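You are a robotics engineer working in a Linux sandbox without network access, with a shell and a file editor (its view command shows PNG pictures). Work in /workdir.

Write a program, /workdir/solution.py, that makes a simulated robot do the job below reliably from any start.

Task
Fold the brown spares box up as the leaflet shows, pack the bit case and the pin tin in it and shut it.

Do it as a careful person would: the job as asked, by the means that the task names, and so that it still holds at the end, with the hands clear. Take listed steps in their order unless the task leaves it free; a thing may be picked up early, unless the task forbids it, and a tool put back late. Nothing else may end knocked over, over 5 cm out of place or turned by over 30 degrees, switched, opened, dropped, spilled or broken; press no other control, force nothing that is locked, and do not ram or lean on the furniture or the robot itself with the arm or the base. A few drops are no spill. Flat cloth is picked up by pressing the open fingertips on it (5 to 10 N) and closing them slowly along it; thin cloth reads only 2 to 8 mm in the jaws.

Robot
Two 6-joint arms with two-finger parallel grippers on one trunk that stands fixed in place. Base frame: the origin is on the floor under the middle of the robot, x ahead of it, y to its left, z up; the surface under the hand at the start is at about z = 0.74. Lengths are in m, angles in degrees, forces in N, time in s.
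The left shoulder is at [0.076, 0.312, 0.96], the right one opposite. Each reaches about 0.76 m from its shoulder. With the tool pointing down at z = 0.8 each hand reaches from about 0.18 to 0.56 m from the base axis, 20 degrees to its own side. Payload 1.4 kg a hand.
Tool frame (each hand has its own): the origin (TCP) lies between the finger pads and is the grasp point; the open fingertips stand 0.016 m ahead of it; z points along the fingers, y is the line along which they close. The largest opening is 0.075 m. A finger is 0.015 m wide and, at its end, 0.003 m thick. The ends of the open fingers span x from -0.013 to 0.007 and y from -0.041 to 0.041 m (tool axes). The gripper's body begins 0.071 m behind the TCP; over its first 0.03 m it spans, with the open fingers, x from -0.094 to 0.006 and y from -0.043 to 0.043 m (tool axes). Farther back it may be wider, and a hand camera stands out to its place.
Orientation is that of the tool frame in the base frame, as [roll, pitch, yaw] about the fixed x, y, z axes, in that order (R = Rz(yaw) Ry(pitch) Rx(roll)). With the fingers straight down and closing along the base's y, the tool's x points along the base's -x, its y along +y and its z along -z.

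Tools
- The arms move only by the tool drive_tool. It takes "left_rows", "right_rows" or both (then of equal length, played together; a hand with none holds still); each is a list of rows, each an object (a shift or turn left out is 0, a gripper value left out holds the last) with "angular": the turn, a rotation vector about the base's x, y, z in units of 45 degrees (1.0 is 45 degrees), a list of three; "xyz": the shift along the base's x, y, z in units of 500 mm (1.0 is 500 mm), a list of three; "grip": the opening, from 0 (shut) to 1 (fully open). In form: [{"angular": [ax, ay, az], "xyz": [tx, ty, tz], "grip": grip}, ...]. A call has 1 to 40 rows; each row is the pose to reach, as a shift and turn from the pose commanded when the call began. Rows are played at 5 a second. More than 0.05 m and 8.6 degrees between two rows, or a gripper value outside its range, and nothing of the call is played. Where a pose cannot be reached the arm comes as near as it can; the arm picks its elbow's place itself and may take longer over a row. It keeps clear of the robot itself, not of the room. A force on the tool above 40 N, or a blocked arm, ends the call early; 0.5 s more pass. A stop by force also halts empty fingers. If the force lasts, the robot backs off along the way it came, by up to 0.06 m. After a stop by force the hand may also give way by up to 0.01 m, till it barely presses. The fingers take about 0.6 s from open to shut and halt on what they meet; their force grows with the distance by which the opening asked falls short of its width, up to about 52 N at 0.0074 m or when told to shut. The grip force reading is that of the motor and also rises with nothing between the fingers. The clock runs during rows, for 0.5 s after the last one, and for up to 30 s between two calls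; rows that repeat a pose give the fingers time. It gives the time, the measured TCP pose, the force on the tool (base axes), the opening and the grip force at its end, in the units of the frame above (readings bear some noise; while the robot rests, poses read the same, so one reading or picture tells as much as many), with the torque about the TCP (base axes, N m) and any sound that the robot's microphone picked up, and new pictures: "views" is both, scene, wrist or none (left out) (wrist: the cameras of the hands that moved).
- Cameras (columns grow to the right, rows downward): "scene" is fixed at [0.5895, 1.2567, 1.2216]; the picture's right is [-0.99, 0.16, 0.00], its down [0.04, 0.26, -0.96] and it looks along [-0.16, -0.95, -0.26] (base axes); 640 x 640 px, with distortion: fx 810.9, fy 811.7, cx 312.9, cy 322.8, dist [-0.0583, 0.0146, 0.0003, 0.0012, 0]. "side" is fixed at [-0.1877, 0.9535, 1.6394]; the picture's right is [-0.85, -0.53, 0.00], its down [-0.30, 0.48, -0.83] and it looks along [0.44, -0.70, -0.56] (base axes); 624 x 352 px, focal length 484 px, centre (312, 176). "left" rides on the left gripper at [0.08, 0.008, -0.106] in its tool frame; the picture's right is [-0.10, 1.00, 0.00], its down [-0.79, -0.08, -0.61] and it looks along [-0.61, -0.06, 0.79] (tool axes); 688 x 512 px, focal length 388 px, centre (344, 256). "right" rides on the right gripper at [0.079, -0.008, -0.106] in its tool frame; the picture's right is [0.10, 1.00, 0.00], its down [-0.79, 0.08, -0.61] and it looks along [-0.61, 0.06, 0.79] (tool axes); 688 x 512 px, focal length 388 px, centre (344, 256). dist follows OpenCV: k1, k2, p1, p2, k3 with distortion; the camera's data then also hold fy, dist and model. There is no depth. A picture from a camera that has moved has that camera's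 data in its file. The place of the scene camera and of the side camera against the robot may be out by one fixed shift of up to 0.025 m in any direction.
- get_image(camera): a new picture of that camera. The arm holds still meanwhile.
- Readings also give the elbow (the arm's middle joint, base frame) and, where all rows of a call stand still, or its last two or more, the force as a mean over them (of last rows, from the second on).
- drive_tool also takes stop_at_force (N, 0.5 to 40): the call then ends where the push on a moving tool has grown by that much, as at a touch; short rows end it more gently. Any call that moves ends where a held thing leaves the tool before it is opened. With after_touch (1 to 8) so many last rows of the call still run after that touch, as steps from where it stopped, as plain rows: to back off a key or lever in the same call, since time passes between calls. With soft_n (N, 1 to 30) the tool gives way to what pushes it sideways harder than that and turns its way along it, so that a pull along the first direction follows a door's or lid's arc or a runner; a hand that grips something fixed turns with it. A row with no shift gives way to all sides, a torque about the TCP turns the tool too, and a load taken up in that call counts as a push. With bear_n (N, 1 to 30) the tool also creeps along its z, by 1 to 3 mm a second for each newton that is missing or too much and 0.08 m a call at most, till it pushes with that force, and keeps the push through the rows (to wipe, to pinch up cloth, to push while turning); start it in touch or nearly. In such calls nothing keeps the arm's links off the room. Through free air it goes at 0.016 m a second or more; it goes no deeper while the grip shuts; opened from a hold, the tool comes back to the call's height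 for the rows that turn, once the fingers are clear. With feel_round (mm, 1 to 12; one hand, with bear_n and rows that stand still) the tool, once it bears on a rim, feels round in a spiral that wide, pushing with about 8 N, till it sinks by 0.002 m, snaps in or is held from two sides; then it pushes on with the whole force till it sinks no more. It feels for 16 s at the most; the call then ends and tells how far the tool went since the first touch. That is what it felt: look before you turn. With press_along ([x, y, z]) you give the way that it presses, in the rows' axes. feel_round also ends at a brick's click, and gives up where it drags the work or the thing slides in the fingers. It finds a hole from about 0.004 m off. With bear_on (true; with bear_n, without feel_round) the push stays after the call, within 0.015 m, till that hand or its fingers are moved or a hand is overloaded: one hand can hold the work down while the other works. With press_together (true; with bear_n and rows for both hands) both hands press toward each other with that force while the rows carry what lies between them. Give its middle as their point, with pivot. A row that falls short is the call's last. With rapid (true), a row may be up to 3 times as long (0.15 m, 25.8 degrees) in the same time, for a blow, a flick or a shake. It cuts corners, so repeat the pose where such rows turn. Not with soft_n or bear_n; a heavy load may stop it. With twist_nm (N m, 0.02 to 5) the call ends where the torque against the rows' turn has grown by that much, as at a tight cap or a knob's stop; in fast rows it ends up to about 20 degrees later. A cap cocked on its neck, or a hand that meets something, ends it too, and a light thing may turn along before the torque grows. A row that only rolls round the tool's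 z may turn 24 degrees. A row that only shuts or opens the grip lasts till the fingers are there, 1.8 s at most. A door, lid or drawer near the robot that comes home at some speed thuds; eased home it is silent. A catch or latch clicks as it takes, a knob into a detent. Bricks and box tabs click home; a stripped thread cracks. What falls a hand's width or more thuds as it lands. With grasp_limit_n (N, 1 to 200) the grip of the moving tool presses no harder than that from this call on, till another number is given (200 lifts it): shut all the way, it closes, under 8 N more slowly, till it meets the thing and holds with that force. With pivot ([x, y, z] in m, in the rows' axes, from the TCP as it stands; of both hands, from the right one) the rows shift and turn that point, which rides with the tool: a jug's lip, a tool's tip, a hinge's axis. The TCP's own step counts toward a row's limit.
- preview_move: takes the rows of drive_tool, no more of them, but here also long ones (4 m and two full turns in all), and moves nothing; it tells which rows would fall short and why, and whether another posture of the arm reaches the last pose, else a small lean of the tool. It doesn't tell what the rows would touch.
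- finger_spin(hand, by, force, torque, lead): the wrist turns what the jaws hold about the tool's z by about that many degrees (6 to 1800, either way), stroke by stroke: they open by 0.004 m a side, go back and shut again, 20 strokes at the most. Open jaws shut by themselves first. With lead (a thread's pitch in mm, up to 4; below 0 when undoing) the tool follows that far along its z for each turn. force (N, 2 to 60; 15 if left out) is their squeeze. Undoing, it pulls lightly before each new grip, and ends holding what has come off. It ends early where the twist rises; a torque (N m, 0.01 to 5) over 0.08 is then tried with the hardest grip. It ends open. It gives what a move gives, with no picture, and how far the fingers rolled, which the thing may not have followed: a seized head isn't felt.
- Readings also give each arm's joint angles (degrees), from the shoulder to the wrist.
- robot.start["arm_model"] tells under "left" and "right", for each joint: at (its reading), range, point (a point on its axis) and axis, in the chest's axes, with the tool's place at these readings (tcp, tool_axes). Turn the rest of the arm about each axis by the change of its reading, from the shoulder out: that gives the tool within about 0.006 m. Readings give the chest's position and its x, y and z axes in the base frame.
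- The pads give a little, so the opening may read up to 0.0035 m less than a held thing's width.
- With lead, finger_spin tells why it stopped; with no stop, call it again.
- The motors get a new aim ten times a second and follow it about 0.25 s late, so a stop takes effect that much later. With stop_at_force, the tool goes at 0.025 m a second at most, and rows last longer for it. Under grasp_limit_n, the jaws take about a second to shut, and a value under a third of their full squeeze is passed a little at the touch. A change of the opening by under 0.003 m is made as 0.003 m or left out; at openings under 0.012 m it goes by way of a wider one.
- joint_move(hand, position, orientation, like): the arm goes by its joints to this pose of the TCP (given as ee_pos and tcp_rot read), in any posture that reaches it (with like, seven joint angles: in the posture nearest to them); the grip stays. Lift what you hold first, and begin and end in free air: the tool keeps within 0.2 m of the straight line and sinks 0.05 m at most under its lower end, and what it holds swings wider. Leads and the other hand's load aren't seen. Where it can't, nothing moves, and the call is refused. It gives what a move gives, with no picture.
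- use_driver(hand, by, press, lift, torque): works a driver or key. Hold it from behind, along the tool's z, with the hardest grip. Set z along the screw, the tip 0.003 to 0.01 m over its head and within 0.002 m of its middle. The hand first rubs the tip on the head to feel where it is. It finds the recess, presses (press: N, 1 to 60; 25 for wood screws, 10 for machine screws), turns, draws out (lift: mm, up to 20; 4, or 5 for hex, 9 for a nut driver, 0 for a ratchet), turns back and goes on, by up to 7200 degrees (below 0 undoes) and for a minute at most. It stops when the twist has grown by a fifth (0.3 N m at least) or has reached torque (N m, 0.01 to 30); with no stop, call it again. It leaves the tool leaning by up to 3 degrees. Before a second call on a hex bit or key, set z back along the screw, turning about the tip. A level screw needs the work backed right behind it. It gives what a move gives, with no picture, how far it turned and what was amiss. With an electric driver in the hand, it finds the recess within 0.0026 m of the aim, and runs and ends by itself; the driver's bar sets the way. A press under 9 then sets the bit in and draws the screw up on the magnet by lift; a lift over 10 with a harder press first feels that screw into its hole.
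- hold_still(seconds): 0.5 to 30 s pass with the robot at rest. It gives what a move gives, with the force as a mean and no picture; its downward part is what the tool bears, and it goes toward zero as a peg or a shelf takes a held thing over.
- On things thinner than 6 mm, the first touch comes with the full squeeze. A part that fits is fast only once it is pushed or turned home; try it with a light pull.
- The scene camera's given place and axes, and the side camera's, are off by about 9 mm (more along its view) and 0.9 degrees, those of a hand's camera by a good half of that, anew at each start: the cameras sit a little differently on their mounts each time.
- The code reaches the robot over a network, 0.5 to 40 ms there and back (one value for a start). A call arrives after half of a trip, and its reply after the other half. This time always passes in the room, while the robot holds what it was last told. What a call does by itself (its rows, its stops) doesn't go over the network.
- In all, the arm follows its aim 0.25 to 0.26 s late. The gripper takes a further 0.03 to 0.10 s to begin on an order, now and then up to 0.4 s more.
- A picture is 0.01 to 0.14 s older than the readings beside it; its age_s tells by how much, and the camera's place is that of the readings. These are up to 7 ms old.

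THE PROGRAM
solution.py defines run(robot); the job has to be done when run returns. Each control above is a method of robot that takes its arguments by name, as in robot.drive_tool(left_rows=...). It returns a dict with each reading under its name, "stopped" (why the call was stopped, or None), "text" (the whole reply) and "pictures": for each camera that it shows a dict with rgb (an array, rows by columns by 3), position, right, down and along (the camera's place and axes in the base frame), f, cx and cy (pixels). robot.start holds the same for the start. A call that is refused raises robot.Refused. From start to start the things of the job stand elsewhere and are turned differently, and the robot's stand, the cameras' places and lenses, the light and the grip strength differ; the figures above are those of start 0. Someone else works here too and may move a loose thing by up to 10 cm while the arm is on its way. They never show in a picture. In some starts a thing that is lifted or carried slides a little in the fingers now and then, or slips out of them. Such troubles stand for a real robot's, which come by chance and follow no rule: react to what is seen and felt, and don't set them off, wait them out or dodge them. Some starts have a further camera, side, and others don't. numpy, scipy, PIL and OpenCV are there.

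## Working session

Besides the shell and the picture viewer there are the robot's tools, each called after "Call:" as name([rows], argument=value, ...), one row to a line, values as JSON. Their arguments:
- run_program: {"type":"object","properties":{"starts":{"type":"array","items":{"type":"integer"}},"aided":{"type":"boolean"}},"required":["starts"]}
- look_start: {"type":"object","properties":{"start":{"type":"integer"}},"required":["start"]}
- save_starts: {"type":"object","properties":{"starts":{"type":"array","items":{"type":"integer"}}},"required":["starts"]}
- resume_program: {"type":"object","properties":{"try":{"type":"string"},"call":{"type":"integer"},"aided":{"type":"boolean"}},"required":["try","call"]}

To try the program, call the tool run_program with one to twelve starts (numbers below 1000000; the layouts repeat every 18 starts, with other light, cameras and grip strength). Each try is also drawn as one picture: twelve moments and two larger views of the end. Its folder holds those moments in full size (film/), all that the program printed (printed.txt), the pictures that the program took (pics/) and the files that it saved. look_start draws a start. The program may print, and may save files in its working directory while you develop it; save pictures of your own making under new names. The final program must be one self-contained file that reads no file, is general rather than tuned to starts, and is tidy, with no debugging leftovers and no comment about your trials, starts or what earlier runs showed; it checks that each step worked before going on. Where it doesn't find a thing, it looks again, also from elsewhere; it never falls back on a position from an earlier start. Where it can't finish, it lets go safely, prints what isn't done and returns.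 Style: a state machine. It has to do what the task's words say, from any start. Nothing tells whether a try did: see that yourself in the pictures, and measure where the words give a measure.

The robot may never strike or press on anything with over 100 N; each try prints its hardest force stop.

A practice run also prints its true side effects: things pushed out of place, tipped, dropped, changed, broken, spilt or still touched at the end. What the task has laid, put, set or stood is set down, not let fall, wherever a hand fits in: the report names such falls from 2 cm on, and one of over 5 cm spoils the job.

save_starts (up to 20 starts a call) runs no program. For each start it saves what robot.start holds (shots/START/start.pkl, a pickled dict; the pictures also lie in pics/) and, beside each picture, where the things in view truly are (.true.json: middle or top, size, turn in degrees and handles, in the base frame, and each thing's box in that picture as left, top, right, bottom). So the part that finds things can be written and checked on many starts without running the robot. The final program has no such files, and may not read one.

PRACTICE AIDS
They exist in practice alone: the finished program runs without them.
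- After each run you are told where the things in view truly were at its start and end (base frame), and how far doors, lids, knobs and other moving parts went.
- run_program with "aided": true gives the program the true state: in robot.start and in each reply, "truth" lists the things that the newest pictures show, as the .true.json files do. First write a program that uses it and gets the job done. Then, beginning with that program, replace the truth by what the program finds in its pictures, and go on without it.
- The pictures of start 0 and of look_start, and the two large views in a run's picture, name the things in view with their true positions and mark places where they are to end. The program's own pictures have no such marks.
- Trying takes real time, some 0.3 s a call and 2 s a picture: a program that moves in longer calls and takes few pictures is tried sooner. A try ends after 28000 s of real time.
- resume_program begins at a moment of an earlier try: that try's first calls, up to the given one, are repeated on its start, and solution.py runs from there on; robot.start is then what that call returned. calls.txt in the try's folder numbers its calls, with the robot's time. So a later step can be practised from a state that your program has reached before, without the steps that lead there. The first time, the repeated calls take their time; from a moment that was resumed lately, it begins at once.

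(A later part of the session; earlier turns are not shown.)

```bash
cd /workdir; cat src/5_base* src/8_job*
```

```text
# ---------------------------------------------------------------- keeping track

HEAD_ROOM = 1.01   # nothing on the table is higher than this
ARM_ERRORS = np.repeat((0.005, 0.007, 0.01, 0.035, 0.006, 0.005), 3)   # their usual sizes, as in Arm.calibrate


def parked(side):
    return Way(pose(hand(0, 28), (0.24, SIDES[side] * 0.32, 1.05)), WIDE)


def viewpoint(target, heading, out, height, roll=0.0):
    """The hand's waypoint for a picture of `target` from `out` short of it and `height` above it."""
    rot = hand(heading, bearing((height, out)) - 26) @ turn(Z, roll)
    eye = np.r_[target[:2], TABLE + height] - turn(Z, heading) @ X * out
    return Way(pose(rot, eye - rot @ (0.08, 0, -0.106)), WIDE)


def between(ways, spacing=0.025):
    """The waypoints with others put in between them."""
    dense = ways[:1]
    for a, b in zip(ways, ways[1:]):
        distance, angle = gap(a.pose, b.pose)
        count = int(max(distance / spacing, angle / 15)) + 1
        dense += [a.toward(b, (i + 1) / count) for i in range(count)]
    return dense


class Bench:
    """The robot at its table: what it knows of the room, the box and the items, and how it finds out."""

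    def __init__(self, robot):
        self.rig, self.box, self.items = Rig(robot), None, {}
        self.play = self.rig.play
        x, y = MAP_FROM[:, None, None] + np.indices(MAP_SHAPE) * CELL
        self.room = distance_to((x > 0.65) | (x > 0.29) & (y < -0.19))
        self.calibrated, self.rng = False, np.random.default_rng(0)

    @property
    def latched(self):
        """Whether the front's tabs have been heard to click."""
        return self.rig.clicks > 0

    def obstacles(self, but=None):
        """Points on the box and on the items, except the one named."""
        points = [self.box.edges()[0]] if self.box else [np.zeros((1, 3))]
        for name, where in self.items.items():
            if name != but:
                grid = product(np.linspace(-0.5, 0.5, 8), np.linspace(-0.5, 0.5, 6), (0.5, 1))
                points.append(apply(where, np.array(list(grid)) * ITEMS[name] * MM))
        return cKDTree(np.vstack(points))

    def leeway(self, points):
        """How far the points keep from the deck and from the ground plan of what stands in the room (m)."""
        x, _, z = points.T
        return min(np.maximum(x - PLATFORM[0], z - PLATFORM[1]).min() + 0.008, z.min() - TABLE + 0.01,
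                   np.maximum(look_up(self.room, points), z - HEAD_ROOM).min())

    def fits(self, side, ways, avoid=None, leeway=0.008):
        """Whether the hand can follow these waypoints clear of the room and of the points to avoid."""
        q = None
        for way in between(ways):
            points = way.hull()
            if self.leeway(points) < leeway or avoid is not None and avoid.query(points)[0].min() < 0.007:
                return False
            q, margin = self.rig[side].reach(way, q)
            if margin < 3 or q[ELBOW] < np.radians(20):
                return False
        return True

    def risen(self, side, mm=0):
        """The hand's waypoint, free of any push, so much higher."""
        return self.rig[side].way.pressing(0).up(mm)

    def lift(self, *sides, by=70):
        self.play({side: [self.risen(side), self.risen(side, 10), self.risen(side, by)] for side in sides}, 0.12)

    def homeward(self, side, way, mm):
        return way.moved(pose(p=turn(Z, self.rig[side].facing(way.pose[:3, 3])) @ X * -mm * MM))

    def route(self, side, goal):
        """Waypoints to the goal through free air: straight if that is clear, else over the top."""
        def overhead(way):
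            foot, facing = self.rig[side].points[0, :2], self.rig[side].facing(way.pose[:3, 3])
            spot = foot + unit(way.pose[:2, 3] - foot) * min(np.linalg.norm(way.pose[:2, 3] - foot), 0.44)
            return Way(pose(hand(facing, 25), (*spot, 1.04)), way.opening)

        now, avoid = self.risen(side), self.obstacles()
        rise = max(0, min(TABLE + 0.15, goal.pose[2, 3]) - now.pose[2, 3]) / MM
        starts = (self.homeward(side, now.up(rise), mm) for mm in (0, 30, 60))
        start = next((way for way in starts if self.rig[side].reach(way)[1] > 0), now)
        leeway = min(0.012, self.leeway(start.hull()), self.leeway(goal.hull())) - 0.004
        for via in ([], [overhead(goal)], [overhead(start)]):
            if self.fits(side, between([start, *via, goal])[1:-1], avoid, leeway):
                return [start, *via, goal]
        return [start, overhead(start), overhead(goal), goal]

    def travel(self, ways):
        self.rig.reset(*ways)
        self.play({side: self.route(side, way) for side, way in ways.items()}, 0.2, hold=0.4)
        if any(gap(self.rig[side].tool, way.pose)[0] > 0.025 for side, way in ways.items()):
            raise Shortfall("a hand has not arrived")

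    def confirm(self, side):
        """See from where this hand is that the box has not been moved."""
        distance, angle = gap(match(self.box, [self.rig.view(side)], step=32)[0].pose, self.box.pose)
        if distance > 0.018 or angle > 8:
            raise Trouble("the box is not where it was")

    def approach(self, ways):
        """Travel to waypoints over the box, and have the first hand look at it from there."""
        self.travel(ways)
        self.confirm(next(iter(ways)))

    def haul(self, tracks, newtons):
        """Press fingertips on a thing and take it along their tracks. The soft arms trail, so they are led on."""
        paths = {side: [track[0], track[0].pressing(newtons)] for side, track in tracks.items()}
        for side, track in tracks.items():
            for a, b in zip(track, track[1:]):
                push = newtons * (0.55 * unit(b.pose[:3, 3] - a.pose[:3, 3]) - Z)
                paths[side] += [replace(a.toward(b, s), push=push) for s in (0.2, 1)]
        self.play({side: [track[0].up(12)] for side, track in tracks.items()}, 0.15)
        self.play(paths, 0.06)
        for _ in range(3):
            lags = {side: (path[-1].pose - self.rig[side].tool)[:3, 3] * (1, 1, 0) for side, path in paths.items()}
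            if max(map(np.linalg.norm, lags.values())) < 0.003:
                break
            self.play({side: [replace(self.rig[side].way, push=self.rig[side].way.push + np.clip(250 * lag, -2, 2))]
                       for side, lag in lags.items()})
        self.play({side: [path[-1].pressing(newtons), path[-1].pressing(0), path[-1].pressing(0).up(15)]
                   for side, path in paths.items()}, 0.06)

    def park(self, *sides):
        self.travel({side: parked(side) for side in sides})

    def survey(self):
        """Pictures of the whole table."""
        views = []
        for x, y in ((0.27, 0.30), (0.30, 0.13)):
            self.travel({side: Way(pose(hand(0, 8), (x, e * y, 1.04)), WIDE) for side, e in SIDES.items()})
            views += [self.rig.view(side) for side in SIDES]
        return views

    def posture(self, side, box, roll):
        """A waypoint, drawn at random, from which the hand sees the blank with its wrist rolled about so far."""
        arm, rng = self.rig[side], self.rng
        for _ in range(120):
            target = apply(box.pose, (rng.uniform(-0.02, 0.08), 0, 0))
            rot = (turn(Z, arm.facing(target)) @ turn(Y, -rng.uniform(0, 32)) @ turn(X, rng.uniform(-25, 25))
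                   @ turn(Z, arm.sign * roll * rng.uniform(0.8, 1)) @ DOWN)
            eye = target - rot @ (-0.38, 0, 0.92) * rng.uniform(0.21, 0.31)
            way = Way(pose(rot, eye - rot @ (0.08, 0, -0.106)), WIDE)
            x, y, z = way.pose[:3, 3]
            if z > TABLE + 0.07 and arm.sign * y > -0.12 and x > 0.22 and self.fits(side, [way, arm.way]):
                return way

    def blank_views(self, side, box):
        """Pictures of the flat blank from postures that between them move every joint,
        each with the blank's pose as it sees it."""
        sights = []
        for roll in (0, -40, -75, -100, -20, 35, 70, 100, 30):
            if way := self.posture(side, box, roll):
                try:
                    self.play({side: [way]}, 0.2, hold=0.4)
                except Shortfall:
                    self.rig.relax(side)
                view = self.rig.view(side)
                found, borders, share = refine(match(box, [view])[0], [view], free=range(6),
                                               reaches=(24, 14, 8, 5, 3, 3))
                if borders > 100 and share > 0.92:
                    sights.append((view, inv(view.eye) @ found.pose))
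        return sights

    def calibrate(self):
        """Find the blank, and the errors of the arms that make all pictures of it agree."""
        box = search(Box(np.eye(4)), self.survey())
        if box is None:
            raise Trouble("no blank in sight")
        sights = []
        for side in ("right", "left"):
            self.park(OTHER[side])
            sights += self.blank_views(side, box)
        if min(sum(view.arm is self.rig[side] for view, _ in sights) for side in SIDES) < 5:
            raise Trouble("too few good pictures of the blank")

        def residuals(x):
            for arm, errors in zip(self.rig.arms.values(), x[3:].reshape(2, 18)):
                arm.calibrate(errors)
            self.box, misses = box.at(box.pose @ twist((x[0], x[1], 0, 0, 0, x[2]))), []
            for view, seen in sights:
                miss = seen @ inv(self.box.pose) @ view.arm.eye(view.q)
                turned = logm(miss[:3, :3])
                misses += [(miss[:3, 3] + np.cross(turned, (0, 0, 0.15))) / 0.0005, turned / np.radians(0.15)]
            return np.concatenate(misses)

        for spare in (2, 1, 0):
            fit = robust_fit(residuals, np.r_[0.05, 0.05, 0.1, ARM_ERRORS, ARM_ERRORS])
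            misfits = np.abs(residuals(fit)).reshape(-1, 6).mean(1)
            if not spare or misfits.max() < 3:
                break
            del sights[misfits.argmax()]
        agreed = misfits.mean() < 1.5
        residuals(fit * agreed)
        for arm in self.rig.arms.values():
            arm.way = replace(arm.way, pose=arm.truly(arm.read_joints(arm.command)))
        if not agreed:
            raise Trouble("the pictures of the blank disagree")
        for view, _ in sights:
            view.eye = view.arm.eye(view.q)
        self.map_room([view for view, _ in sights] + self.survey())
        self.calibrated = True

    def map_room(self, views):
        """Note the items, and take as free only what shows bare table, the blank or an item."""
        for name in ITEMS:
            self.note_item(name, views)
        loose = self.box.solids() + [item_solid(name, where) for name, where in self.items.items()]
        free = np.any([view.mapped(view.table) for view in views], 0) | (distance_to(footprint(loose)) < 0.012)
        free[:round((0.28 - MAP_FROM[0]) / CELL)] = True
        self.room = distance_to(cv2.morphologyEx((~free).astype(np.uint8), cv2.MORPH_OPEN, np.ones((9, 9))) > 0)

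    def note_item(self, name, views):
        """Note the item's pose from the picture that shows it best. Gives the misfit there (mm)."""
        found = [item for item in (find_item(name, view) for view in views) if item]
        where, misfit = min(found, key=lambda item: item[1], default=(None, np.inf))
        if misfit < 30:
            self.items[name] = where
        return misfit

    def lookouts(self, side):
        """The waypoints from which this hand can look at the box, the best first."""
        e, target = SIDES[side], apply(self.box.pose, (0.015, 0, 0))
        ways = (viewpoint(target + Y * e * aside, -e * heading, out, height) for heading, out, height, aside in
                ((78, 0.215, 0.27, 0), (55, 0.2, 0.3, 0.04), (95, 0.2, 0.31, 0.03), (30, 0.15, 0.31, 0.07)))
        return (way for way in ways if self.fits(side, [way]))

    def look(self, expected=None, sides=SIDES):
        """Find the box again, how its lid stands, and how far the creases are bent that were to come
        to the expected angles."""
        raised_lid = {name: self.box[name] for name in ("back", "lid") if self.box["back"] > 20}
        expected, views = {**raised_lid, **(expected or {})}, []
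        self.box = self.box.at(on_table(*self.box.pose[:2, 3], yaw_of(self.box.pose)))
        lookouts = {side: self.lookouts(side) for side in sides}
        for attempt in range(3):
            ways = {side: way for side in sides if (way := next(lookouts[side], None))}
            if ways:
                self.travel(ways)
                views += [self.rig.view(side) for side in ways]
            if attempt == 2 and len(sides) == 2:
                views += self.survey()
            guesses = [self.box.bent(expected), self.box] if expected else [self.box]
            if attempt:
                guesses += [found for guess in guesses if (found := search(guess, views))]
            box, borders, share = fitted(guesses, views, expected)
            if borders > 60 * len(sides) and share > 0.7:
                self.box = box
                self.check_front(views)
                for name in ITEMS:
                    self.glimpse(name, views)
                return views
        raise Trouble("the box is not to be seen")

    def check_front(self, views):
        """Forget the tabs' clicks if the front is seen to have sprung open again."""
        if self.latched:
            upright, sprung = (match(self.box.bent(angles), views, step=4)[1] for angles in (ROLLED, SPRUNG))
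            if sprung > upright + 200:
                self.box, self.rig.clicks = self.box.bent(SPRUNG), 0

    def glimpse(self, name, views):
        """Note the item's pose if one of the pictures shows all of it."""
        known = dict(self.items)
        if self.note_item(name, views) > 8:
            self.items = known


# ---------------------------------------------------------------- the state machine

# the part of the table that the hands need for folding
WORK_ROOM = np.array([(0.2, 0.31), (0.5, 0.36), (0.56, 0.28), (0.48, -0.06), (0.39, -0.105), (0.26, -0.075)])


@dataclass
class State:
    """A step of the job: whether it is done, how to do it, and the angles it is to leave."""
    name: str
    done: bool
    action: Callable
    angles: dict = field(default_factory=dict)
    tries: int = 4


def stages(where, goal):
    """The poses by way of which the box goes to the goal: a long turn is made there, in parts."""
    turned = wrap(yaw_of(goal) - yaw_of(where))
    if abs(turned) < 50:
        return [goal]
    parts = int(abs(turned) / 55) + 1
    return [on_table(*goal[:2, 3], yaw_of(where) + turned * i / parts)
            for i in range(int(gap(where, goal)[0] < 0.025), parts + 1)]


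class Job(Folder, Packer):
    failed = False   # whether the last state ran into trouble

    def swept(self, poses):
        """The table map's cells that the box needs to pass through these poses."""
        return distance_to(footprint([solid for a, b in zip(poses, poses[1:]) for s in np.linspace(0, 1, 12)
                                      for solid in self.box.at(blend(a, b, s)).solids()])) < 0.012

    def placing(self, folding):
        """The states that bring the box to its place and keep the items out of its and the hands' way."""
        goal = LID_PLACE if self.latched else TRAY_PLACE
        distance, angle = gap(self.box.pose, goal)
        slack = 0.4 if self.failed else 2 if not folding else 1.2 if self.box["left side"] > 9 else 0.7
        placed = distance < 0.014 * slack and angle < 4 * slack
        poses = [self.box.pose] + ([self.box.pose] if placed else stages(self.box.pose, goal))
        room = footprint([WORK_ROOM] if folding else [])
        for name in ITEMS:
            yield State(f"move the {name} out of the way",
                        self.packed(name) or not self.in_the_way(name, self.swept(poses[:2]) | room & placed),
                        partial(self.move, name, partial(self.plan_parking, name, self.swept(poses) | room)), tries=8)
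        yield State("put the box in place", placed,
                    partial(self.slide if self.standing_sides() else self.drag, poses[1]), tries=14)

    def states(self):
        """All states in the leaflet's order."""
        yield State("find the blank", self.calibrated, self.calibrate, tries=3)
        if not self.calibrated:
            return
        box = self.box
        shut, folding = box["back"] + box["lid"] > 170, box["flap"] < 45
        if not shut:
            for name in ITEMS:
                yield State(f"find the {name}", name in self.items, partial(self.find, name), tries=8)
            yield from self.placing(folding)
        if not self.latched:
            for side in SIDES:
                name = side + " side"
                yield State(f"lift the {name}", box[name] > 9, partial(self.lift_side, side), {name: 18}, 7)
                yield State(f"fold the {name} up", box[name] > 55, partial(self.fold_side, side), {name: 77})
            for side in SIDES:
                ends = [end for end in ("back", "front") if box[f"{side} {end} ear"] < 65]
                yield State(f"fold the {side} ears in", not ends and box[side + " side"] > 69,
                            partial(self.fold_ears, side, ends),
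                            {side + " side": 78, side + " front ear": 88, side + " back ear": 88})
            yield State("fold the front up", box["front"] > 30, self.raise_front, {"front": 45})
        yield State("roll the front over until its tabs click", self.latched, self.roll_front,
                    {**ROLLED, "left side": 88, "right side": 88})
        yield State("fold the back up", box["back"] > 32, self.raise_back, {"back": 44, "lid": 1})
        yield State("crease the lid", box["lid"] > 20, self.crease_lid, {"lid": 31})
        for side in SIDES:
            name = side + " wing"
            yield State(f"fold the {name} in", box[name] > 70 and side not in self.twisted,
                        partial(self.fold_wing, side), {name: 89})
        yield State("fold the flap in", not folding, self.fold_flap, {"flap": 61})
        for name in ITEMS:
            yield State(f"pack the {name}", shut or self.packed(name),
                        partial(self.move, name, partial(self.plan_packing, name)), tries=8)
        yield State("square the wings", not self.stuck, self.square_wings)
        yield State("shut the lid", shut, self.shut, {**swing(180), "flap": 87})

    def back_off(self, side):
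        """Stop pushing, let go and draw the hand away."""
        self.rig.relax(side)
        arm = self.rig[side]
        way = arm.way.opened(min(WIDE, arm.opening + 16))
        self.play({side: [way]}, hold=0.6, grasp_limit_n=FULL_GRIP)
        for path in ([way.back(35), way.back(35).up(40)], [way.back(35)], [way.up(50)],
                     [self.homeward(side, way, 30).up(35)]):
            if way.pose[2, 3] < TABLE + 0.22 and self.fits(side, path, leeway=0):
                return self.play({side: path}, 0.08)

    def attempt(self, action, *arguments):
        """Run an action. Gives whether it went through; if not, the hands are left free."""
        try:
            action(*arguments)
            return True
        except Trouble as trouble:
            print("  trouble:", trouble)
        for side in SIDES:
            with suppress(Trouble):
                self.back_off(side)
        return False

    def run(self):
        tries = Counter()
        while state := next((state for state in self.states() if not state.done), None):
            tries[state.name] += 1
            if tries[state.name] > state.tries:
                break
            print(state.name)
            self.failed = not self.attempt(state.action)
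            if self.calibrated and not any(self.attempt(self.look, state.angles) for _ in range(2)):
                break
        self.attempt(self.park, *SIDES)
        undone = [state.name for state in self.states() if not state.done]
        print("Not done: " + "; ".join(undone) if undone else "The box is folded, packed and shut.")


def run(robot):
    Job(robot).run()
```

```bash
cd /workdir; cat src/6_fold*
```

```text
# ---------------------------------------------------------------- folding

TRAY_PLACE = on_table(0.384, 0.087)       # where the box stands while its sides and front are folded up, ...
ROLL_PLACE = on_table(0.395, 0.083)       # ... while the front is rolled over, ...
LID_PLACE = on_table(0.34, 0.105, 7)      # ... and from then on
DRAG_SPOTS = ((0, 113), (48, 76), (-48, 76), (-83, 74), (-130, 68), (83, 74), (120, 70), (200, 70))


def swing(angle):
    """The back's and the lid's angles when the lid has been pushed this far round in all."""
    back = np.interp(angle, (73, 132, 145, 155, 165, 180), (40, 75, 82, 86, 88, 89))
    return {"back": back, "lid": angle - back}


class Folder(Bench):
    """The moves that fold the box. Creases spring back, so each is bent too far and held there."""

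    stuck = False           # whether the lid has been felt to stick
    twisted = frozenset()   # the sides whose wings have been twisted in, but not yet squeezed

    def at(self, spot, rot, opening=0.0, push=(0, 0, 0), at=(0, 0, 0)):
        return touch(self.box.pose, spot, rot, opening, push, at)

    def reached(self, side):
        """Where the hand's working point has got to, in the box frame (mm)."""
        return apply(inv(self.box.pose) @ self.rig[side].tool, self.rig[side].way.point) / MM

    def tipping(self, point, axis, degrees):
        """The motion that turns the box about a line of its own frame."""
        return self.box.pose @ about(np.array(point) * MM, axis, degrees) @ inv(self.box.pose)

    def on_base(self, side, v):
        e = SIDES[side]
        return self.at((0, v, CARD), hand(-e * 25, 22, -e * 65))

    def beside(self, side, v, z, lean=35, push=(0, 0, 0)):
        e = SIDES[side]
        return self.at((0, e * v, z), hand(0, lean, -e * 80), push=push)

    def hold_down(self, side, way, newtons):
        self.travel({side: way.up(77)})
        self.play({side: [way.up(12)]}, 0.2)
        self.play({side: [way, way.pressing(newtons)]}, 0.06)

    def let_go(self, side, opening=35):
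        way = self.risen(side)
        self.play({side: [way, way.opened(opening)]}, grasp_limit_n=FULL_GRIP)
        self.lift(side)

    def grip(self, side, thickness, newtons=FULL_GRIP):
        """Shut the jaws on card."""
        self.play({side: [self.rig[side].way.opened(0)]}, hold=0.6, grasp_limit_n=newtons)
        if not thickness - 2.6 < self.rig[side].opening < thickness + 5:
            raise Trouble(f"the {side} hand has missed the card")

    def shift(self, side, way, goal):
        """Slide the box to the goal with the hand that grips it. Gives the hand's new waypoint."""
        way = way.moved(goal @ inv(self.box.pose))
        self.play({side: [way.pressing(1)]}, 0.06, 15, 0.4)
        self.box = self.box.at(goal)
        return way

    def drag(self, goal):
        """Slide the flat blank to the goal under two fingers. To turn it, they stand near its panels' corners."""
        avoid, poses = self.obstacles(), [blend(self.box.pose, goal, s) for s in np.linspace(0, 1.04, 5)]
        spots = [np.array([apply(where, np.array((u, e * v, CARD)) * MM) for where in poses])
                 for side, e in SIDES.items() for u, v in DRAG_SPOTS if v < SIDE_FOLD or self.box[side + " side"] < 5]

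        def track(side, path):
            for lean in (15, 5, 25, 35, 45):
                rot = turn(X, -SIDES[side] * 5) @ hand(0, lean, self.rig[side].facing(path.mean(0)) / 2)
                ways = [touch(pose(p=spot), (0, 0, 0), rot) for spot in path]
                if (self.fits(side, [ways[0].up(60), *ways, ways[-1].up(60)])
                        and self.fits(side, [ways[0].up(60), ways[0].up(14)], avoid)):
                    return ways

        pairs = [(left, right) for left, right in permutations(spots, 2) if (left - right)[:, 1].min() > 0.125]
        for pair in sorted(pairs, key=lambda pair: np.linalg.norm((pair[0] - pair[1])[2] - Y * 0.225)):
            tracks = {side: track(side, path) for side, path in zip(SIDES, pair)}
            if all(tracks.values()):
                self.approach({side: ways[0].up(60) for side, ways in tracks.items()})
                self.haul(tracks, 11)
                self.lift(*SIDES, by=45)
                self.box = self.box.at(goal)
                return
        raise Trouble("the blank is out of reach")

    def lift_side(self, side):
        """Pinch a flat side's edge against a finger that stands on the base, and tip it up."""
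        e, width = SIDES[side], 135 - SIDE_FOLD

        def pinch(tilt, span, opening, v=66):
            rot = turn(X, e * tilt) @ hand(0, 0.6 * max(0, tilt - 10) - 1)
            return self.at((0, e * v, CARD), rot, opening, (0, 0, -22), (3, -e * span / 2, 0))

        first = pinch(-4, WIDE, WIDE, 64)
        self.approach({side: first.pressing(0).up(67), OTHER[side]: self.beside(OTHER[side], 170, 130, 15)})
        self.play({side: [first.pressing(0).up(12)]}, 0.15)
        self.play({side: [first.pressing(0).up(1), first]}, 0.05)
        self.play({side: [pinch(tilt, 68, 50) for tilt in (-4, -4, *np.arange(-4, -0.9, 0.5))]}, 0.05, hold=0,
                  grasp_limit_n=15)
        inside, path = self.rig[side].opening - width, []
        for angle in range(4, 60, 4):
            edge = inside + width * cos(angle), width * sin(angle) - CARD / 2
            if bearing(edge) < 24:
                tilt = bearing(edge)
                path.append(pinch(tilt, np.hypot(*edge), 50))
        self.play({side: path}, 0.08, 25, 0.6)
        wide = pinch(tilt, WIDE, WIDE)
        self.play({side: [wide, wide.pressing(0), wide.pressing(0).up(7), pinch(0, WIDE, WIDE).pressing(0).up(57)]},
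                  grasp_limit_n=FULL_GRIP)

    def fold_side(self, side):
        e, other = SIDES[side], OTHER[side]

        def arc(angle, newtons=0.0, radius=30.0):
            c, s = cos(angle), sin(angle)
            return self.beside(side, SIDE_FOLD + radius * c + 3 * s, CARD / 2 + radius * s - 3 * c,
                               push=(0, -e * newtons * s, newtons * c))

        hold = self.on_base(other, e * 5)
        self.approach({side: self.beside(side, 130, 70, 15), other: hold.up(77)})
        self.play({side: [self.beside(side, 152, 25)], other: [hold.up(17)]}, 0.2)
        self.play({side: [self.beside(side, 145, 12), self.beside(side, 138, 2.5)],
                   other: [hold, hold.pressing(18)]}, 0.06)
        self.play({side: [self.beside(side, 131, 3), arc(12, 1, 38)]
                   + [arc(a, min(5, a / 8), max(30, 40 - a / 5)) for a in (*range(20, 136, 8), 138)]}, 0.05, hold=4)
        self.play({side: [arc(a) for a in range(135, 55, -15)] + [self.beside(side, 120, 60)]})
        self.lift(side, other)

    def on_ear(self, side, end, angle, radius):
        """The spot low on an ear's outside where a fingertip pushes it, and the push's direction."""
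        name, k = f"{side} {end} ear", 1 if end == "back" else -1
        return self.box.on(name, (k * (EAR_FOLD + radius), SIDES[side] * 107, -6), {name: angle, side + " side": 82})

    def fold_back_ear(self, side):
        """Push the ear round with the inner finger, and squeeze it against the side."""
        e = SIDES[side]

        def jaws(spot, angle, opening, push=(0, 0, 0)):
            tilt, heading = np.interp(angle, (40, 85), (31, 0)), np.interp(angle, (10, 75), (55, 0))
            rot = turn(X, -e * tilt) @ hand(e * heading, 5, 0)
            return self.at(spot, rot, opening, push, (0, -e * opening / 2, 0))

        def ear(angle, newtons=0.0):
            spot, normal = self.on_ear(side, "back", angle, np.interp(angle, (15, 45, 75, 105), (36, 31, 31, 36)))
            return jaws(spot, angle, np.interp(angle, (40, 74), (0, 117 - e * spot[1])), normal * newtons)

        self.play({side: [ear(-25).up(60), ear(-25)]}, 0.15)
        self.play({side: [ear(a, 1.7 * (a > 0)) for a in range(-25, 76, 10)]}, 0.06, hold=0)
        self.play({side: [ear(a, 2) for a in range(85, 126, 10)]}, 0.06, hold=0)
        self.play({side: [jaws((37, e * 76, 18), 125, 16)]}, 0.02, hold=3)
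        self.play({side: [ear(a) for a in range(120, 74, -15)] + [ear(75).up(60)]})

    def fold_front_ear(self, side):
        e = SIDES[side]

        def ear(angle, newtons=0.0):
            lean, toward, radius = (np.interp(angle, (0, 45, 90, 135), values) for values in
                                    ((38, 31, 20, 12), (100, 66, 32, 35), (42, 41, 39, 36)))
            spot, normal = self.on_ear(side, "front", angle, radius)
            return self.at(spot, hand(-e * (110 + max(0, angle) / 9), lean, -e * toward), push=normal * newtons)

        self.play({side: [self.at((-60, e * 150, 110), hand(-e * 70, 20, -e * 90)), ear(-25).up(60), ear(-25)]}, 0.15)
        self.play({side: [ear(a, 2.6 * (a > 0)) for a in (*range(-25, 136, 12), 138)]}, 0.07, hold=3)
        self.play({side: [ear(a) for a in range(135, 44, -15)] + [ear(45).up(60)]}, 0.12)

    def fold_ears(self, side, ends):
        """Fold the side's ears at these ends in, and push the side upright again."""
        e, other = SIDES[side], OTHER[side]
        hold = self.on_base(other, -e * 50)
        self.approach({side: self.beside(side, 150, 110, 15), other: hold.up(77)})
        self.hold_down(other, hold, 20)
        for end in ends:
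            (self.fold_front_ear if end == "front" else self.fold_back_ear)(side)
        outside = [self.beside(side, 130, 90, 25), self.beside(side, 125, 30, 25)]
        self.play({side: outside + [self.beside(side, 92, 30, 25, (0, -2 * e, 0))]}, 0.12, hold=1.6)
        self.play({side: outside[::-1]}, 0.12)
        self.lift(other)

    def on_side(self, side, u, angle, lean):
        """The open jaws astride a standing side."""
        e = SIDES[side]
        spot, _ = self.box.on(side + " side", (u, e * 107, CARD / 2), {side + " side": angle})
        return self.at(spot, turn(X, -e * (90 - angle)) @ hand(0, lean), 30)

    def scoop(self, spot, angle, lean, push):
        """The left hand's lower finger under the left edge of a panel that has swung so far up
        (> 0: toward the robot), at this spot of the box frame."""
        rot = turn(Y, -angle / 3.5)
        tip = spot + rot @ (10 * sin(0.7 * angle), 0, -8)
        return self.at(np.maximum(tip, (-np.inf, -np.inf, 5.5)), rot @ turn(X, -60) @ hand(0, lean), WIDE, push,
                       (0, WIDE / 2, 0))

    def raise_front(self):
        """Tilt the box by its right side, slip a finger under the front and swing that up."""
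        def arc(angle, share=1.0, v=76):
            radius = 54 + 0.2 * max(0, angle - 30)
            force = share * spring(angle) / (radius * MM)
            return self.scoop((-FOLD - radius * cos(angle), v, CARD / 2 + radius * sin(angle)), -angle, -14,
                              (force * sin(angle), -share * angle / 30, force * cos(angle)))

        wall, outside = self.on_side("right", 0, self.box["right side"], 5), arc(0, 0, 114)
        self.approach({"right": wall.up(60), "left": outside.up(70)})
        self.play({"right": [wall], "left": [outside.up(10)]}, 0.15)
        self.grip("right", CARD)
        wall, pivot = wall.opened(0), self.box.on("right side", (0, -107, CARD / 2))[0]
        tilt = self.tipping((253, 0, 0), Y, 5) @ self.tipping(pivot, X, 18)
        self.play({"right": [wall.moved(tilt)], "left": [outside.up(6)]}, 0.05, 15)
        self.play({"left": [arc(0, 0).up(6)]}, 0.06)
        self.play({"right": [wall.up(5)]}, 0.04, 15)
        self.let_go("right", 30)
        self.hold_down("right", self.at((-12, -25, CARD), hand(45, 34, 80)), 24)
        self.play({"left": [arc(a) for a in (*range(24, 61, 9), 65, 71, 77, 83, 90)]}, 0.06, hold=4)
        self.play({"left": [arc(a, 0) for a in range(81, 53, -9)] + [arc(54, 0, 140), self.beside("left", 170, 110)]})
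        self.lift("right")

    def roll_front(self):
        """Push the front upright, roll it over the ears, squeeze it flat and let its tabs into their slots."""
        def jaws(spot, lean, opening, finger, push):
            return self.at(spot, turn(Y, -lean) @ hand(-90, 22), opening, push, (3, finger * opening / 2, 0))

        def curl(front, roll, lean, push, opening=0.0, away=0.0):
            spot, _ = self.box.on("inner", (INNER_FOLD - 24, 36, -away - 3 * cos(roll)),
                                  {"front": front, "top": roll / 2, "inner": roll / 2})
            return jaws(spot, lean, opening, 1, push)

        def cup(front, lean=36, opening=72, away=0.0):
            """The jaws round a front that is rolled already, but not latched."""
            spot, normal = self.box.on("front", (-FOLD - 37, 36, -away), {"front": front})
            way = jaws(spot, lean, opening, -1, normal * max(0, front - 52) / 10)
            return replace(way, point=way.point * (1, -1, 1))

        def squeeze(z, opening, lean, push):
            return jaws((-64, 36, z), lean, opening, -1, push)

        wall = self.take("right", self.on_side("right", 15, self.box["right side"], 3), CARD, FULL_GRIP, ROLL_PLACE)
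        self.play({"right": [way.pressing(12) for way in (wall, self.on_side("right", 15, 88, 3).opened(0))]}, 0.05, 20)
        self.look({"right side": 88, "front": self.box["front"]}, ["left"])

        front = self.box["front"]
        angles = np.linspace(front, 88, 6)
        if self.box["top"] + self.box["inner"] < 50:
            first = curl(front - 4, 0, 19, (0, 0, 0), away=12)
            moves = ([curl(a, 0, 24, (2.4 * (a - front) / (88 - front), 0, 0)) for a in angles],
                     [curl(88, a, 24, (3.8, 0, 0), 2.5 * a) for a in (5, 10, 15, 20)],
                     [curl(88, a, 23, (4.9 - a / 36, 0, (30 - a) / 8), 50) for a in range(30, 91, 10)])
        else:
            first = cup(front, away=10)
            moves = ([cup(a) for a in angles], [cup(88, 36, 40), cup(88, 20, 42)])
        self.travel({"left": first.moved(pose(p=(-0.026, 0, 0.06)))})
        self.play({"left": [first.moved(pose(p=(-0.017, 0, 0.022))), first]}, 0.12)
        for path in moves:
            self.play({"left": path}, 0.05, hold=0.4)
        if self.reached("left")[0] < -42:
            raise Trouble("the front has not rolled over")
        self.play({"left": [squeeze(28, 40, 15, (2, 0, -8)), squeeze(24, 36, 8, (1, 0, -6)),
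                            squeeze(20, 33, 3, (0, 0, -4))]}, 0.04)
        self.play({"left": [squeeze(17, 26, 0, (0, 0, -3)), squeeze(15, 22, 0, (0, 0, -2)),
                            squeeze(13, 10, 0, (0, 0, -2)).opened(0)]}, 0.01, hold=1)
        self.let_go("right", 30)
        self.seat_tabs()

    def seat_tabs(self):
        """Slacken the grip on the rolled front under the right hand's push, until its tabs slip home and click."""
        squeezing = self.rig["left"].way.pressing(5)
        top = self.at((self.reached("left")[0] + 9, -52, 47), hand(15, 30, 85))
        self.play({"right": [top.up(43), top.up(8)]})
        self.play({"right": [top.up(1), top.pressing(18)]}, 0.05, hold=0.6)
        for opening, newtons in ((0, 24), (0, 15), (0, 10), (0, 6), (14, FULL_GRIP), (0, FULL_GRIP)) * 3:
            self.play({"left": [squeezing.opened(opening)]}, hold=1, grasp_limit_n=newtons)
            if self.latched:
                break
        way = self.risen("left")
        self.play({"left": [way, way.opened(30 if self.latched else 60)]}, grasp_limit_n=FULL_GRIP)
        self.lift(*SIDES, by=60)

    def take(self, side, way, thickness, newtons, goal):
        """Come down on a wall, grip it and slide the box to the goal. Gives the hand's waypoint."""
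        self.approach({side: way.up(65)})
        self.play({side: [way]}, 0.12)
        self.grip(side, thickness, newtons)
        return self.shift(side, way.opened(0), goal)

    def grab_front(self, lean=35):
        return self.take("right", self.at((-58.3, -50, 24), hand(90, lean), 35), 3 * CARD, 16, LID_PLACE)

    def slide(self, goal):
        """Take the box to the goal by a standing side, which spares the front's tabs."""
        motion, avoid = goal @ inv(self.box.pose), self.obstacles()
        for u, lean, side in product((-10, 20, -30), (5, 17, -7, 30), self.standing_sides()):
            way = self.on_side(side, u, self.box[side + " side"], lean).up(7)
            ways = [way.up(65), way, way.moved(motion), way.moved(motion).up(65)]
            if self.fits(side, ways) and self.fits(side, [way.up(65), way.up(35)], avoid):
                self.park(OTHER[side])
                self.take(side, way, CARD, FULL_GRIP, goal)
                return self.let_go(side, 30)
        raise Trouble("the box is out of reach")

    def standing_sides(self):
        return [side for side in SIDES if self.box[side + " side"] > 55]

    def raise_back(self):
        """Tilt the box by its front, slip a finger under the lid and swing lid and back up."""
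        def arc(angle, share=1.0, v=108):
            lid = min(angle / 4, 15) + max(0, angle - 105)
            force = share * (spring(angle - lid) / 0.105 if angle <= 105 else spring(lid) / 0.062)
            spot, _ = self.box.on("lid", (FOLD + 105, v, CARD / 2), {"back": angle - lid, "lid": lid})
            return self.scoop(spot, angle, 10, (-force * sin(angle), -share * angle / 60, force * cos(angle)))

        front, outside = self.grab_front(), arc(0, 0, 143)
        self.travel({"left": outside.up(70)})
        self.play({"left": [outside.up(10)], "right": [front.moved(self.tipping((-63, 0, 0), Y, -9))]}, 0.15, 30)
        self.play({"left": [outside.up(5), arc(0, 0).up(5)]}, 0.06)
        self.play({"left": [arc(15)], "right": [front.pressing(12)]}, 0.04, 15)
        self.play({"left": [arc(a) for a in (*range(20, 61, 10), *range(70, 116, 9))]}, 0.08, hold=3)
        self.play({"left": [arc(a, 0) for a in range(105, 55, -10)] + [arc(55, 0, 160), self.beside("left", 180, 140)]})
        self.let_go("right")

    def astride(self, side, panel, spot, slant, angles=None, push=(0, 0, 0)):
        """The shut jaws on both faces of a panel, come from its far edge at a slant from the hand's side."""
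        e, motion = SIDES[side], self.box.local(panel, angles)
        rot = motion[:3, :3] @ turn(Z, e * slant) @ ((0, 0, -1), (e, 0, 0), (0, -e, 0))
        return self.at(apply(motion, np.array(spot) * (1, e, 1) * MM) / MM, rot, 0, push)

    def on_wing(self, side, angles=None, push=(0, 0, 0)):
        return self.astride(side, side + " wing", (LID_FOLD + 75, WING_FOLD + 21, CARD / 2), 38, angles, push)

    def leftward(self, way, mm):
        return way.moved(pose(p=self.box.pose[:3, 1] * mm * MM))

    def crease_lid(self):
        """Tilt the box until the left wing is in reach, and bend the lid against the back by it."""
        back, lid = self.box["back"], self.box["lid"]

        def bent(angle, share=1.0):
            force = share * spring(angle, 2 * WING_FOLD) / (WALL * MM)
            return self.on_wing("left", {"lid": angle}, (force * sin(back), 0, -force * cos(back)))

        front, tilt = self.grab_front(), pose(p=X * 0.012) @ self.tipping((-63, 0, 0), Y, -25)
        self.play({"right": [front.moved(tilt).pressing(3)]}, 0.15)
        rot = self.on_wing("left", {"lid": lid + 8}).pose[:3, :3]
        wing = Way(tilt @ pose(rot, self.on_wing("left").pose[:3, 3]), 50)
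        self.travel({"left": self.leftward(wing, 40)})
        self.play({"left": [wing]}, 0.08)
        self.grip("left", CARD)
        self.play({"left": [bent(30)], "right": [replace(front, push=self.box.pose[:3, :3] @ (-2, 0, -12))]}, 0.08, 25)
        self.play({"left": [bent(45), bent(64)]}, 0.08, 25, 3)
        self.play({"left": [bent(52, 0.6), bent(40, 0.2), bent(32, 0)]}, 0.08, 25)
        way = self.risen("left").opened(30)
        self.play({"left": [way, way.back(50)]})
        self.let_go("right")

    def twist_wing(self, side):
        def wing(angle):
            return self.on_wing(side, {side + " wing": angle})

        first = self.on_wing(side).opened(50)
        self.travel({side: first.back(40)})
        self.play({side: [first]}, 0.08)
        self.grip(side, CARD)
        self.twisted |= {side}
        self.play({side: [wing(a) for a in np.linspace(self.box[side + " wing"], 134, 13)]}, hold=3)
        self.play({side: [wing(a) for a in np.linspace(134, 80, 6)] + [wing(80).opened(25)]
                   + [wing(a).opened(35).back(50) for a in (80, 60, 40, 20)]})

    def squeezing(self, side, out, slant):
        """The waypoints on which the jaws come to a standing wing, so far out on the lid; those on which
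        a fingertip pushes it inward and squeezes it against the lid; and those on which they leave."""
        def jaws(v, before, behind, push=(0, 0), out=out):
            push = self.box.local("lid")[:3, :3] @ (0, -SIDES[side] * push[0], push[1])
            return self.astride(side, "lid", (LID_FOLD + out, v, (before - behind) / 2), slant, None,
                                push).opened(before + behind)

        return ([jaws(118, 25, 10)],
                [jaws(97, 26, 10), jaws(90, 29, 9, (1.2, 0.3)), jaws(82, 27, 4, (2.5, 0)), jaws(72, 23, 0, (3.5, 0)),
                 jaws(64, 16, 0, (4, 0)), jaws(58, 10, 0, (4, 0))],
                [jaws(60, 25, 0), jaws(62, 42, 0), jaws(62, 50, 7), jaws(112, 50, 7, out=2 * out - 12)])

    def squeeze_wing(self, side):
        come, inward, leave = self.squeezing(side, 76, 60)
        hold = self.rig[OTHER[side]].way
        against = [replace(hold, push=-way.push, point=apply(inv(hold.pose) @ way.pose, way.point)) for way in inward]
        self.rig.reset(side)
        self.play({side: come})
        self.play({side: inward, OTHER[side]: against}, 0.04, hold=3)
        self.twisted -= {side}
        self.play({side: leave, OTHER[side]: [hold]}, 0.08)

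    def square_wings(self):
        """Squeeze both wings once more, each hand against the other."""
        come, inward, leave = (dict(zip(SIDES, paths)) for paths in
                               zip(*(self.squeezing(side, 56, 52) for side in SIDES)))
        self.approach({side: path[0].back(30) for side, path in come.items()})
        self.play(come)
        self.play(inward, 0.04, hold=3)
        self.play(leave, 0.08)
        self.stuck = False

    def fold_wing(self, side):
        """Clamp the lid with the other hand and tilt the box by it into reach. A twist sets the wing
        nearly square, and a squeeze so square that it will pass inside the side."""
        other, level = OTHER[side], self.box
        tilt = self.tipping((-63, 0, 0), Y, level["back"] + level["lid"] - 100)
        clear_of_wing = level[other + " wing"] > 30
        hold = self.astride(other, "lid", (FLAP_FOLD - 10, 47 if clear_of_wing else 58, CARD / 2), 63)
        self.approach({side: self.beside(side, 130, 190, 15), other: hold.opened(50).back(44)})
        self.play({other: [hold.opened(50)]}, 0.08)
        self.grip(other, CARD)
        self.play({other: [hold.moved(blend(np.eye(4), tilt, s)) for s in (0.5, 1)]}, 0.08, 25)
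        self.box = level.at(tilt @ level.pose)
        if side not in self.twisted:
            self.twist_wing(side)
        self.squeeze_wing(side)
        self.play({other: [hold.moved(blend(tilt, np.eye(4), s)) for s in (0.5, 1)]}, 0.08, 25)
        self.box = level.bent({side + " wing": 89})
        self.play({other: [hold.opened(30), hold.opened(30).back(44)]})

    def fold_flap(self):
        """Tilt the box until the flap is in reach, and twist that in, giving with the lid."""
        back, lid = self.box["back"], self.box["lid"]

        def flap(angle):
            give = np.clip(143 - back - lid - 0.8 * angle, 51 - back - lid, 0) / 2
            return self.astride("left", "flap", (FLAP_FOLD + 14, 40, CARD / 2), 28,
                                {"back": back + give, "lid": lid + give, "flap": angle})

        front, tilt = self.grab_front(lean=45), self.tipping((-63, 0, 0), Y, -12)
        self.play({"right": [front.moved(tilt).pressing(3)]})
        first = flap(self.box["flap"]).moved(tilt).opened(50)
        self.travel({"left": self.leftward(first, 65)})
        self.play({"left": [first]}, 0.08)
        self.grip("left", CARD)
        angles = np.linspace(self.box["flap"] + 18, 112, 11)
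        self.play({"left": [flap(a) for a in angles], "right": [front.pressing(10)]}, hold=4)
        last = flap(62).opened(30)
        self.play({"left": [flap(a) for a in np.linspace(112, 62, 6)] + [last, last.back(50)]})
        self.lift("left", by=50)
        self.let_go("right")

    def ridge(self, angle, flap, share=0.0, away=0.0, wide=None, newtons=0.0):
        """The right hand's jaws across the ridge between lid and flap, bending the flap that far in;
        or, with `wide` (opening, lean), only the finger on the lid."""
        angles = {**swing(angle), "flap": flap}
        lid, lid_normal = self.box.on("lid", (FLAP_FOLD - 22, -5, -away - (0 if wide else 3)), angles)
        tip, flap_normal = self.box.on("flap", (FLAP_FOLD + 21, -5, -away), angles)
        lever = (tip - self.box.on("lid", (LID_FOLD, 0, 0), angles)[0]) * MM
        fu, fz = share * np.linalg.solve([flap_normal[::2], (-lever[2], lever[0])],
                                         (0.195 * max(0, flap - 60), spring(angles["lid"], 2 * WING_FOLD)))
        opening, lean = wide or (np.linalg.norm(lid - tip), bearing((lid - tip)[::2]))
        return self.at(lid, turn(Y, -lean) @ hand(90, 30), opening, (fu, 0, fz) + newtons * lid_normal,
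                       (3, -opening / 2, 0))

    def backstop(self, away=0.0, newtons=0.0):
        return self.at((68 + away, -5, 33), hand(-75, 32, -125), push=(-newtons, 0, 0))

    def shut(self):
        """Hold the box down by a corner and swing the lid over; then back it from behind,
        bend the flap in behind the front and press it home."""
        def swinging(angle, away=0.0):
            wide = 72, np.interp(angle, (75, 130), (12, 0))
            return self.ridge(angle, 62, away=away, wide=wide, newtons=0.02 * (angle - rest))

        def check(angle, u):
            """The finger on the lid must have got this far, or a wing has come down on a side."""
            self.stuck = self.reached("right")[0] > u
            if self.stuck:
                self.play({"right": [swinging(a) for a in np.linspace(angle, rest, 9)] + [first, first.back(70)]}, 0.06)
                raise Trouble("the lid has stuck")

        rest = self.box["back"] + self.box["lid"]
        first = swinging(rest, 16 + 45 * cos(rest))
        corner = self.at((-55.5, 78, 47), hand(-80, 48, -86), 4, at=(6, 0, 0))
        self.approach({"left": corner.up(60), "right": first.back(70)})
        self.play({"left": [corner.up(8)], "right": [first]})
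        self.play({"left": [corner.up(1), corner.pressing(15)]}, 0.05)
        self.play({"right": [swinging(angle) for angle in np.linspace(rest, 138, 9)]}, 0.06, hold=0.4)
        check(138, 5)
        self.play({"left": [corner, corner.up(5).back(50)], "right": [swinging(138), swinging(142)]})
        self.play({"left": [self.beside("left", 150, 120)], "right": [swinging(149)]}, 0.12, hold=0.4)
        check(149, -7)
        self.play({"left": [self.backstop(14).up(70), self.backstop(14)]}, 0.12)
        self.play({"left": [self.backstop()], "right": [self.ridge(149, 62, newtons=1)]}, 0.04)
        tuck = ([self.ridge(149, flap, 0.45) for flap in (70, 80, 88, 95, 100, 104)]
                + [self.ridge(angle, 104, 0.45) for angle in (152, 157, 160, 163, 165, 167)])
        self.play({"right": tuck, "left": [self.backstop(0, max(0, way.push @ self.box.pose[:3, 0] - 1))
                                           for way in tuck]}, 0.03, 15)
        home = [self.ridge(167, 104, wide=wide, newtons=2) for wide in ((35, 15), (42, -6))]
        home += [self.ridge(angle, 90, wide=(42, -6), newtons=n) for angle, n in ((174, 3), (178, 3.5))]
        self.play({"right": home, "left": [self.backstop(0, 1)]}, 0.03, 15, 2)
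        self.play({"left": [self.backstop(8)]})
        self.lift(*SIDES)
        self.play({side: [self.leftward(self.risen(side), 60 * e)] for side, e in SIDES.items()}, 0.15)
```

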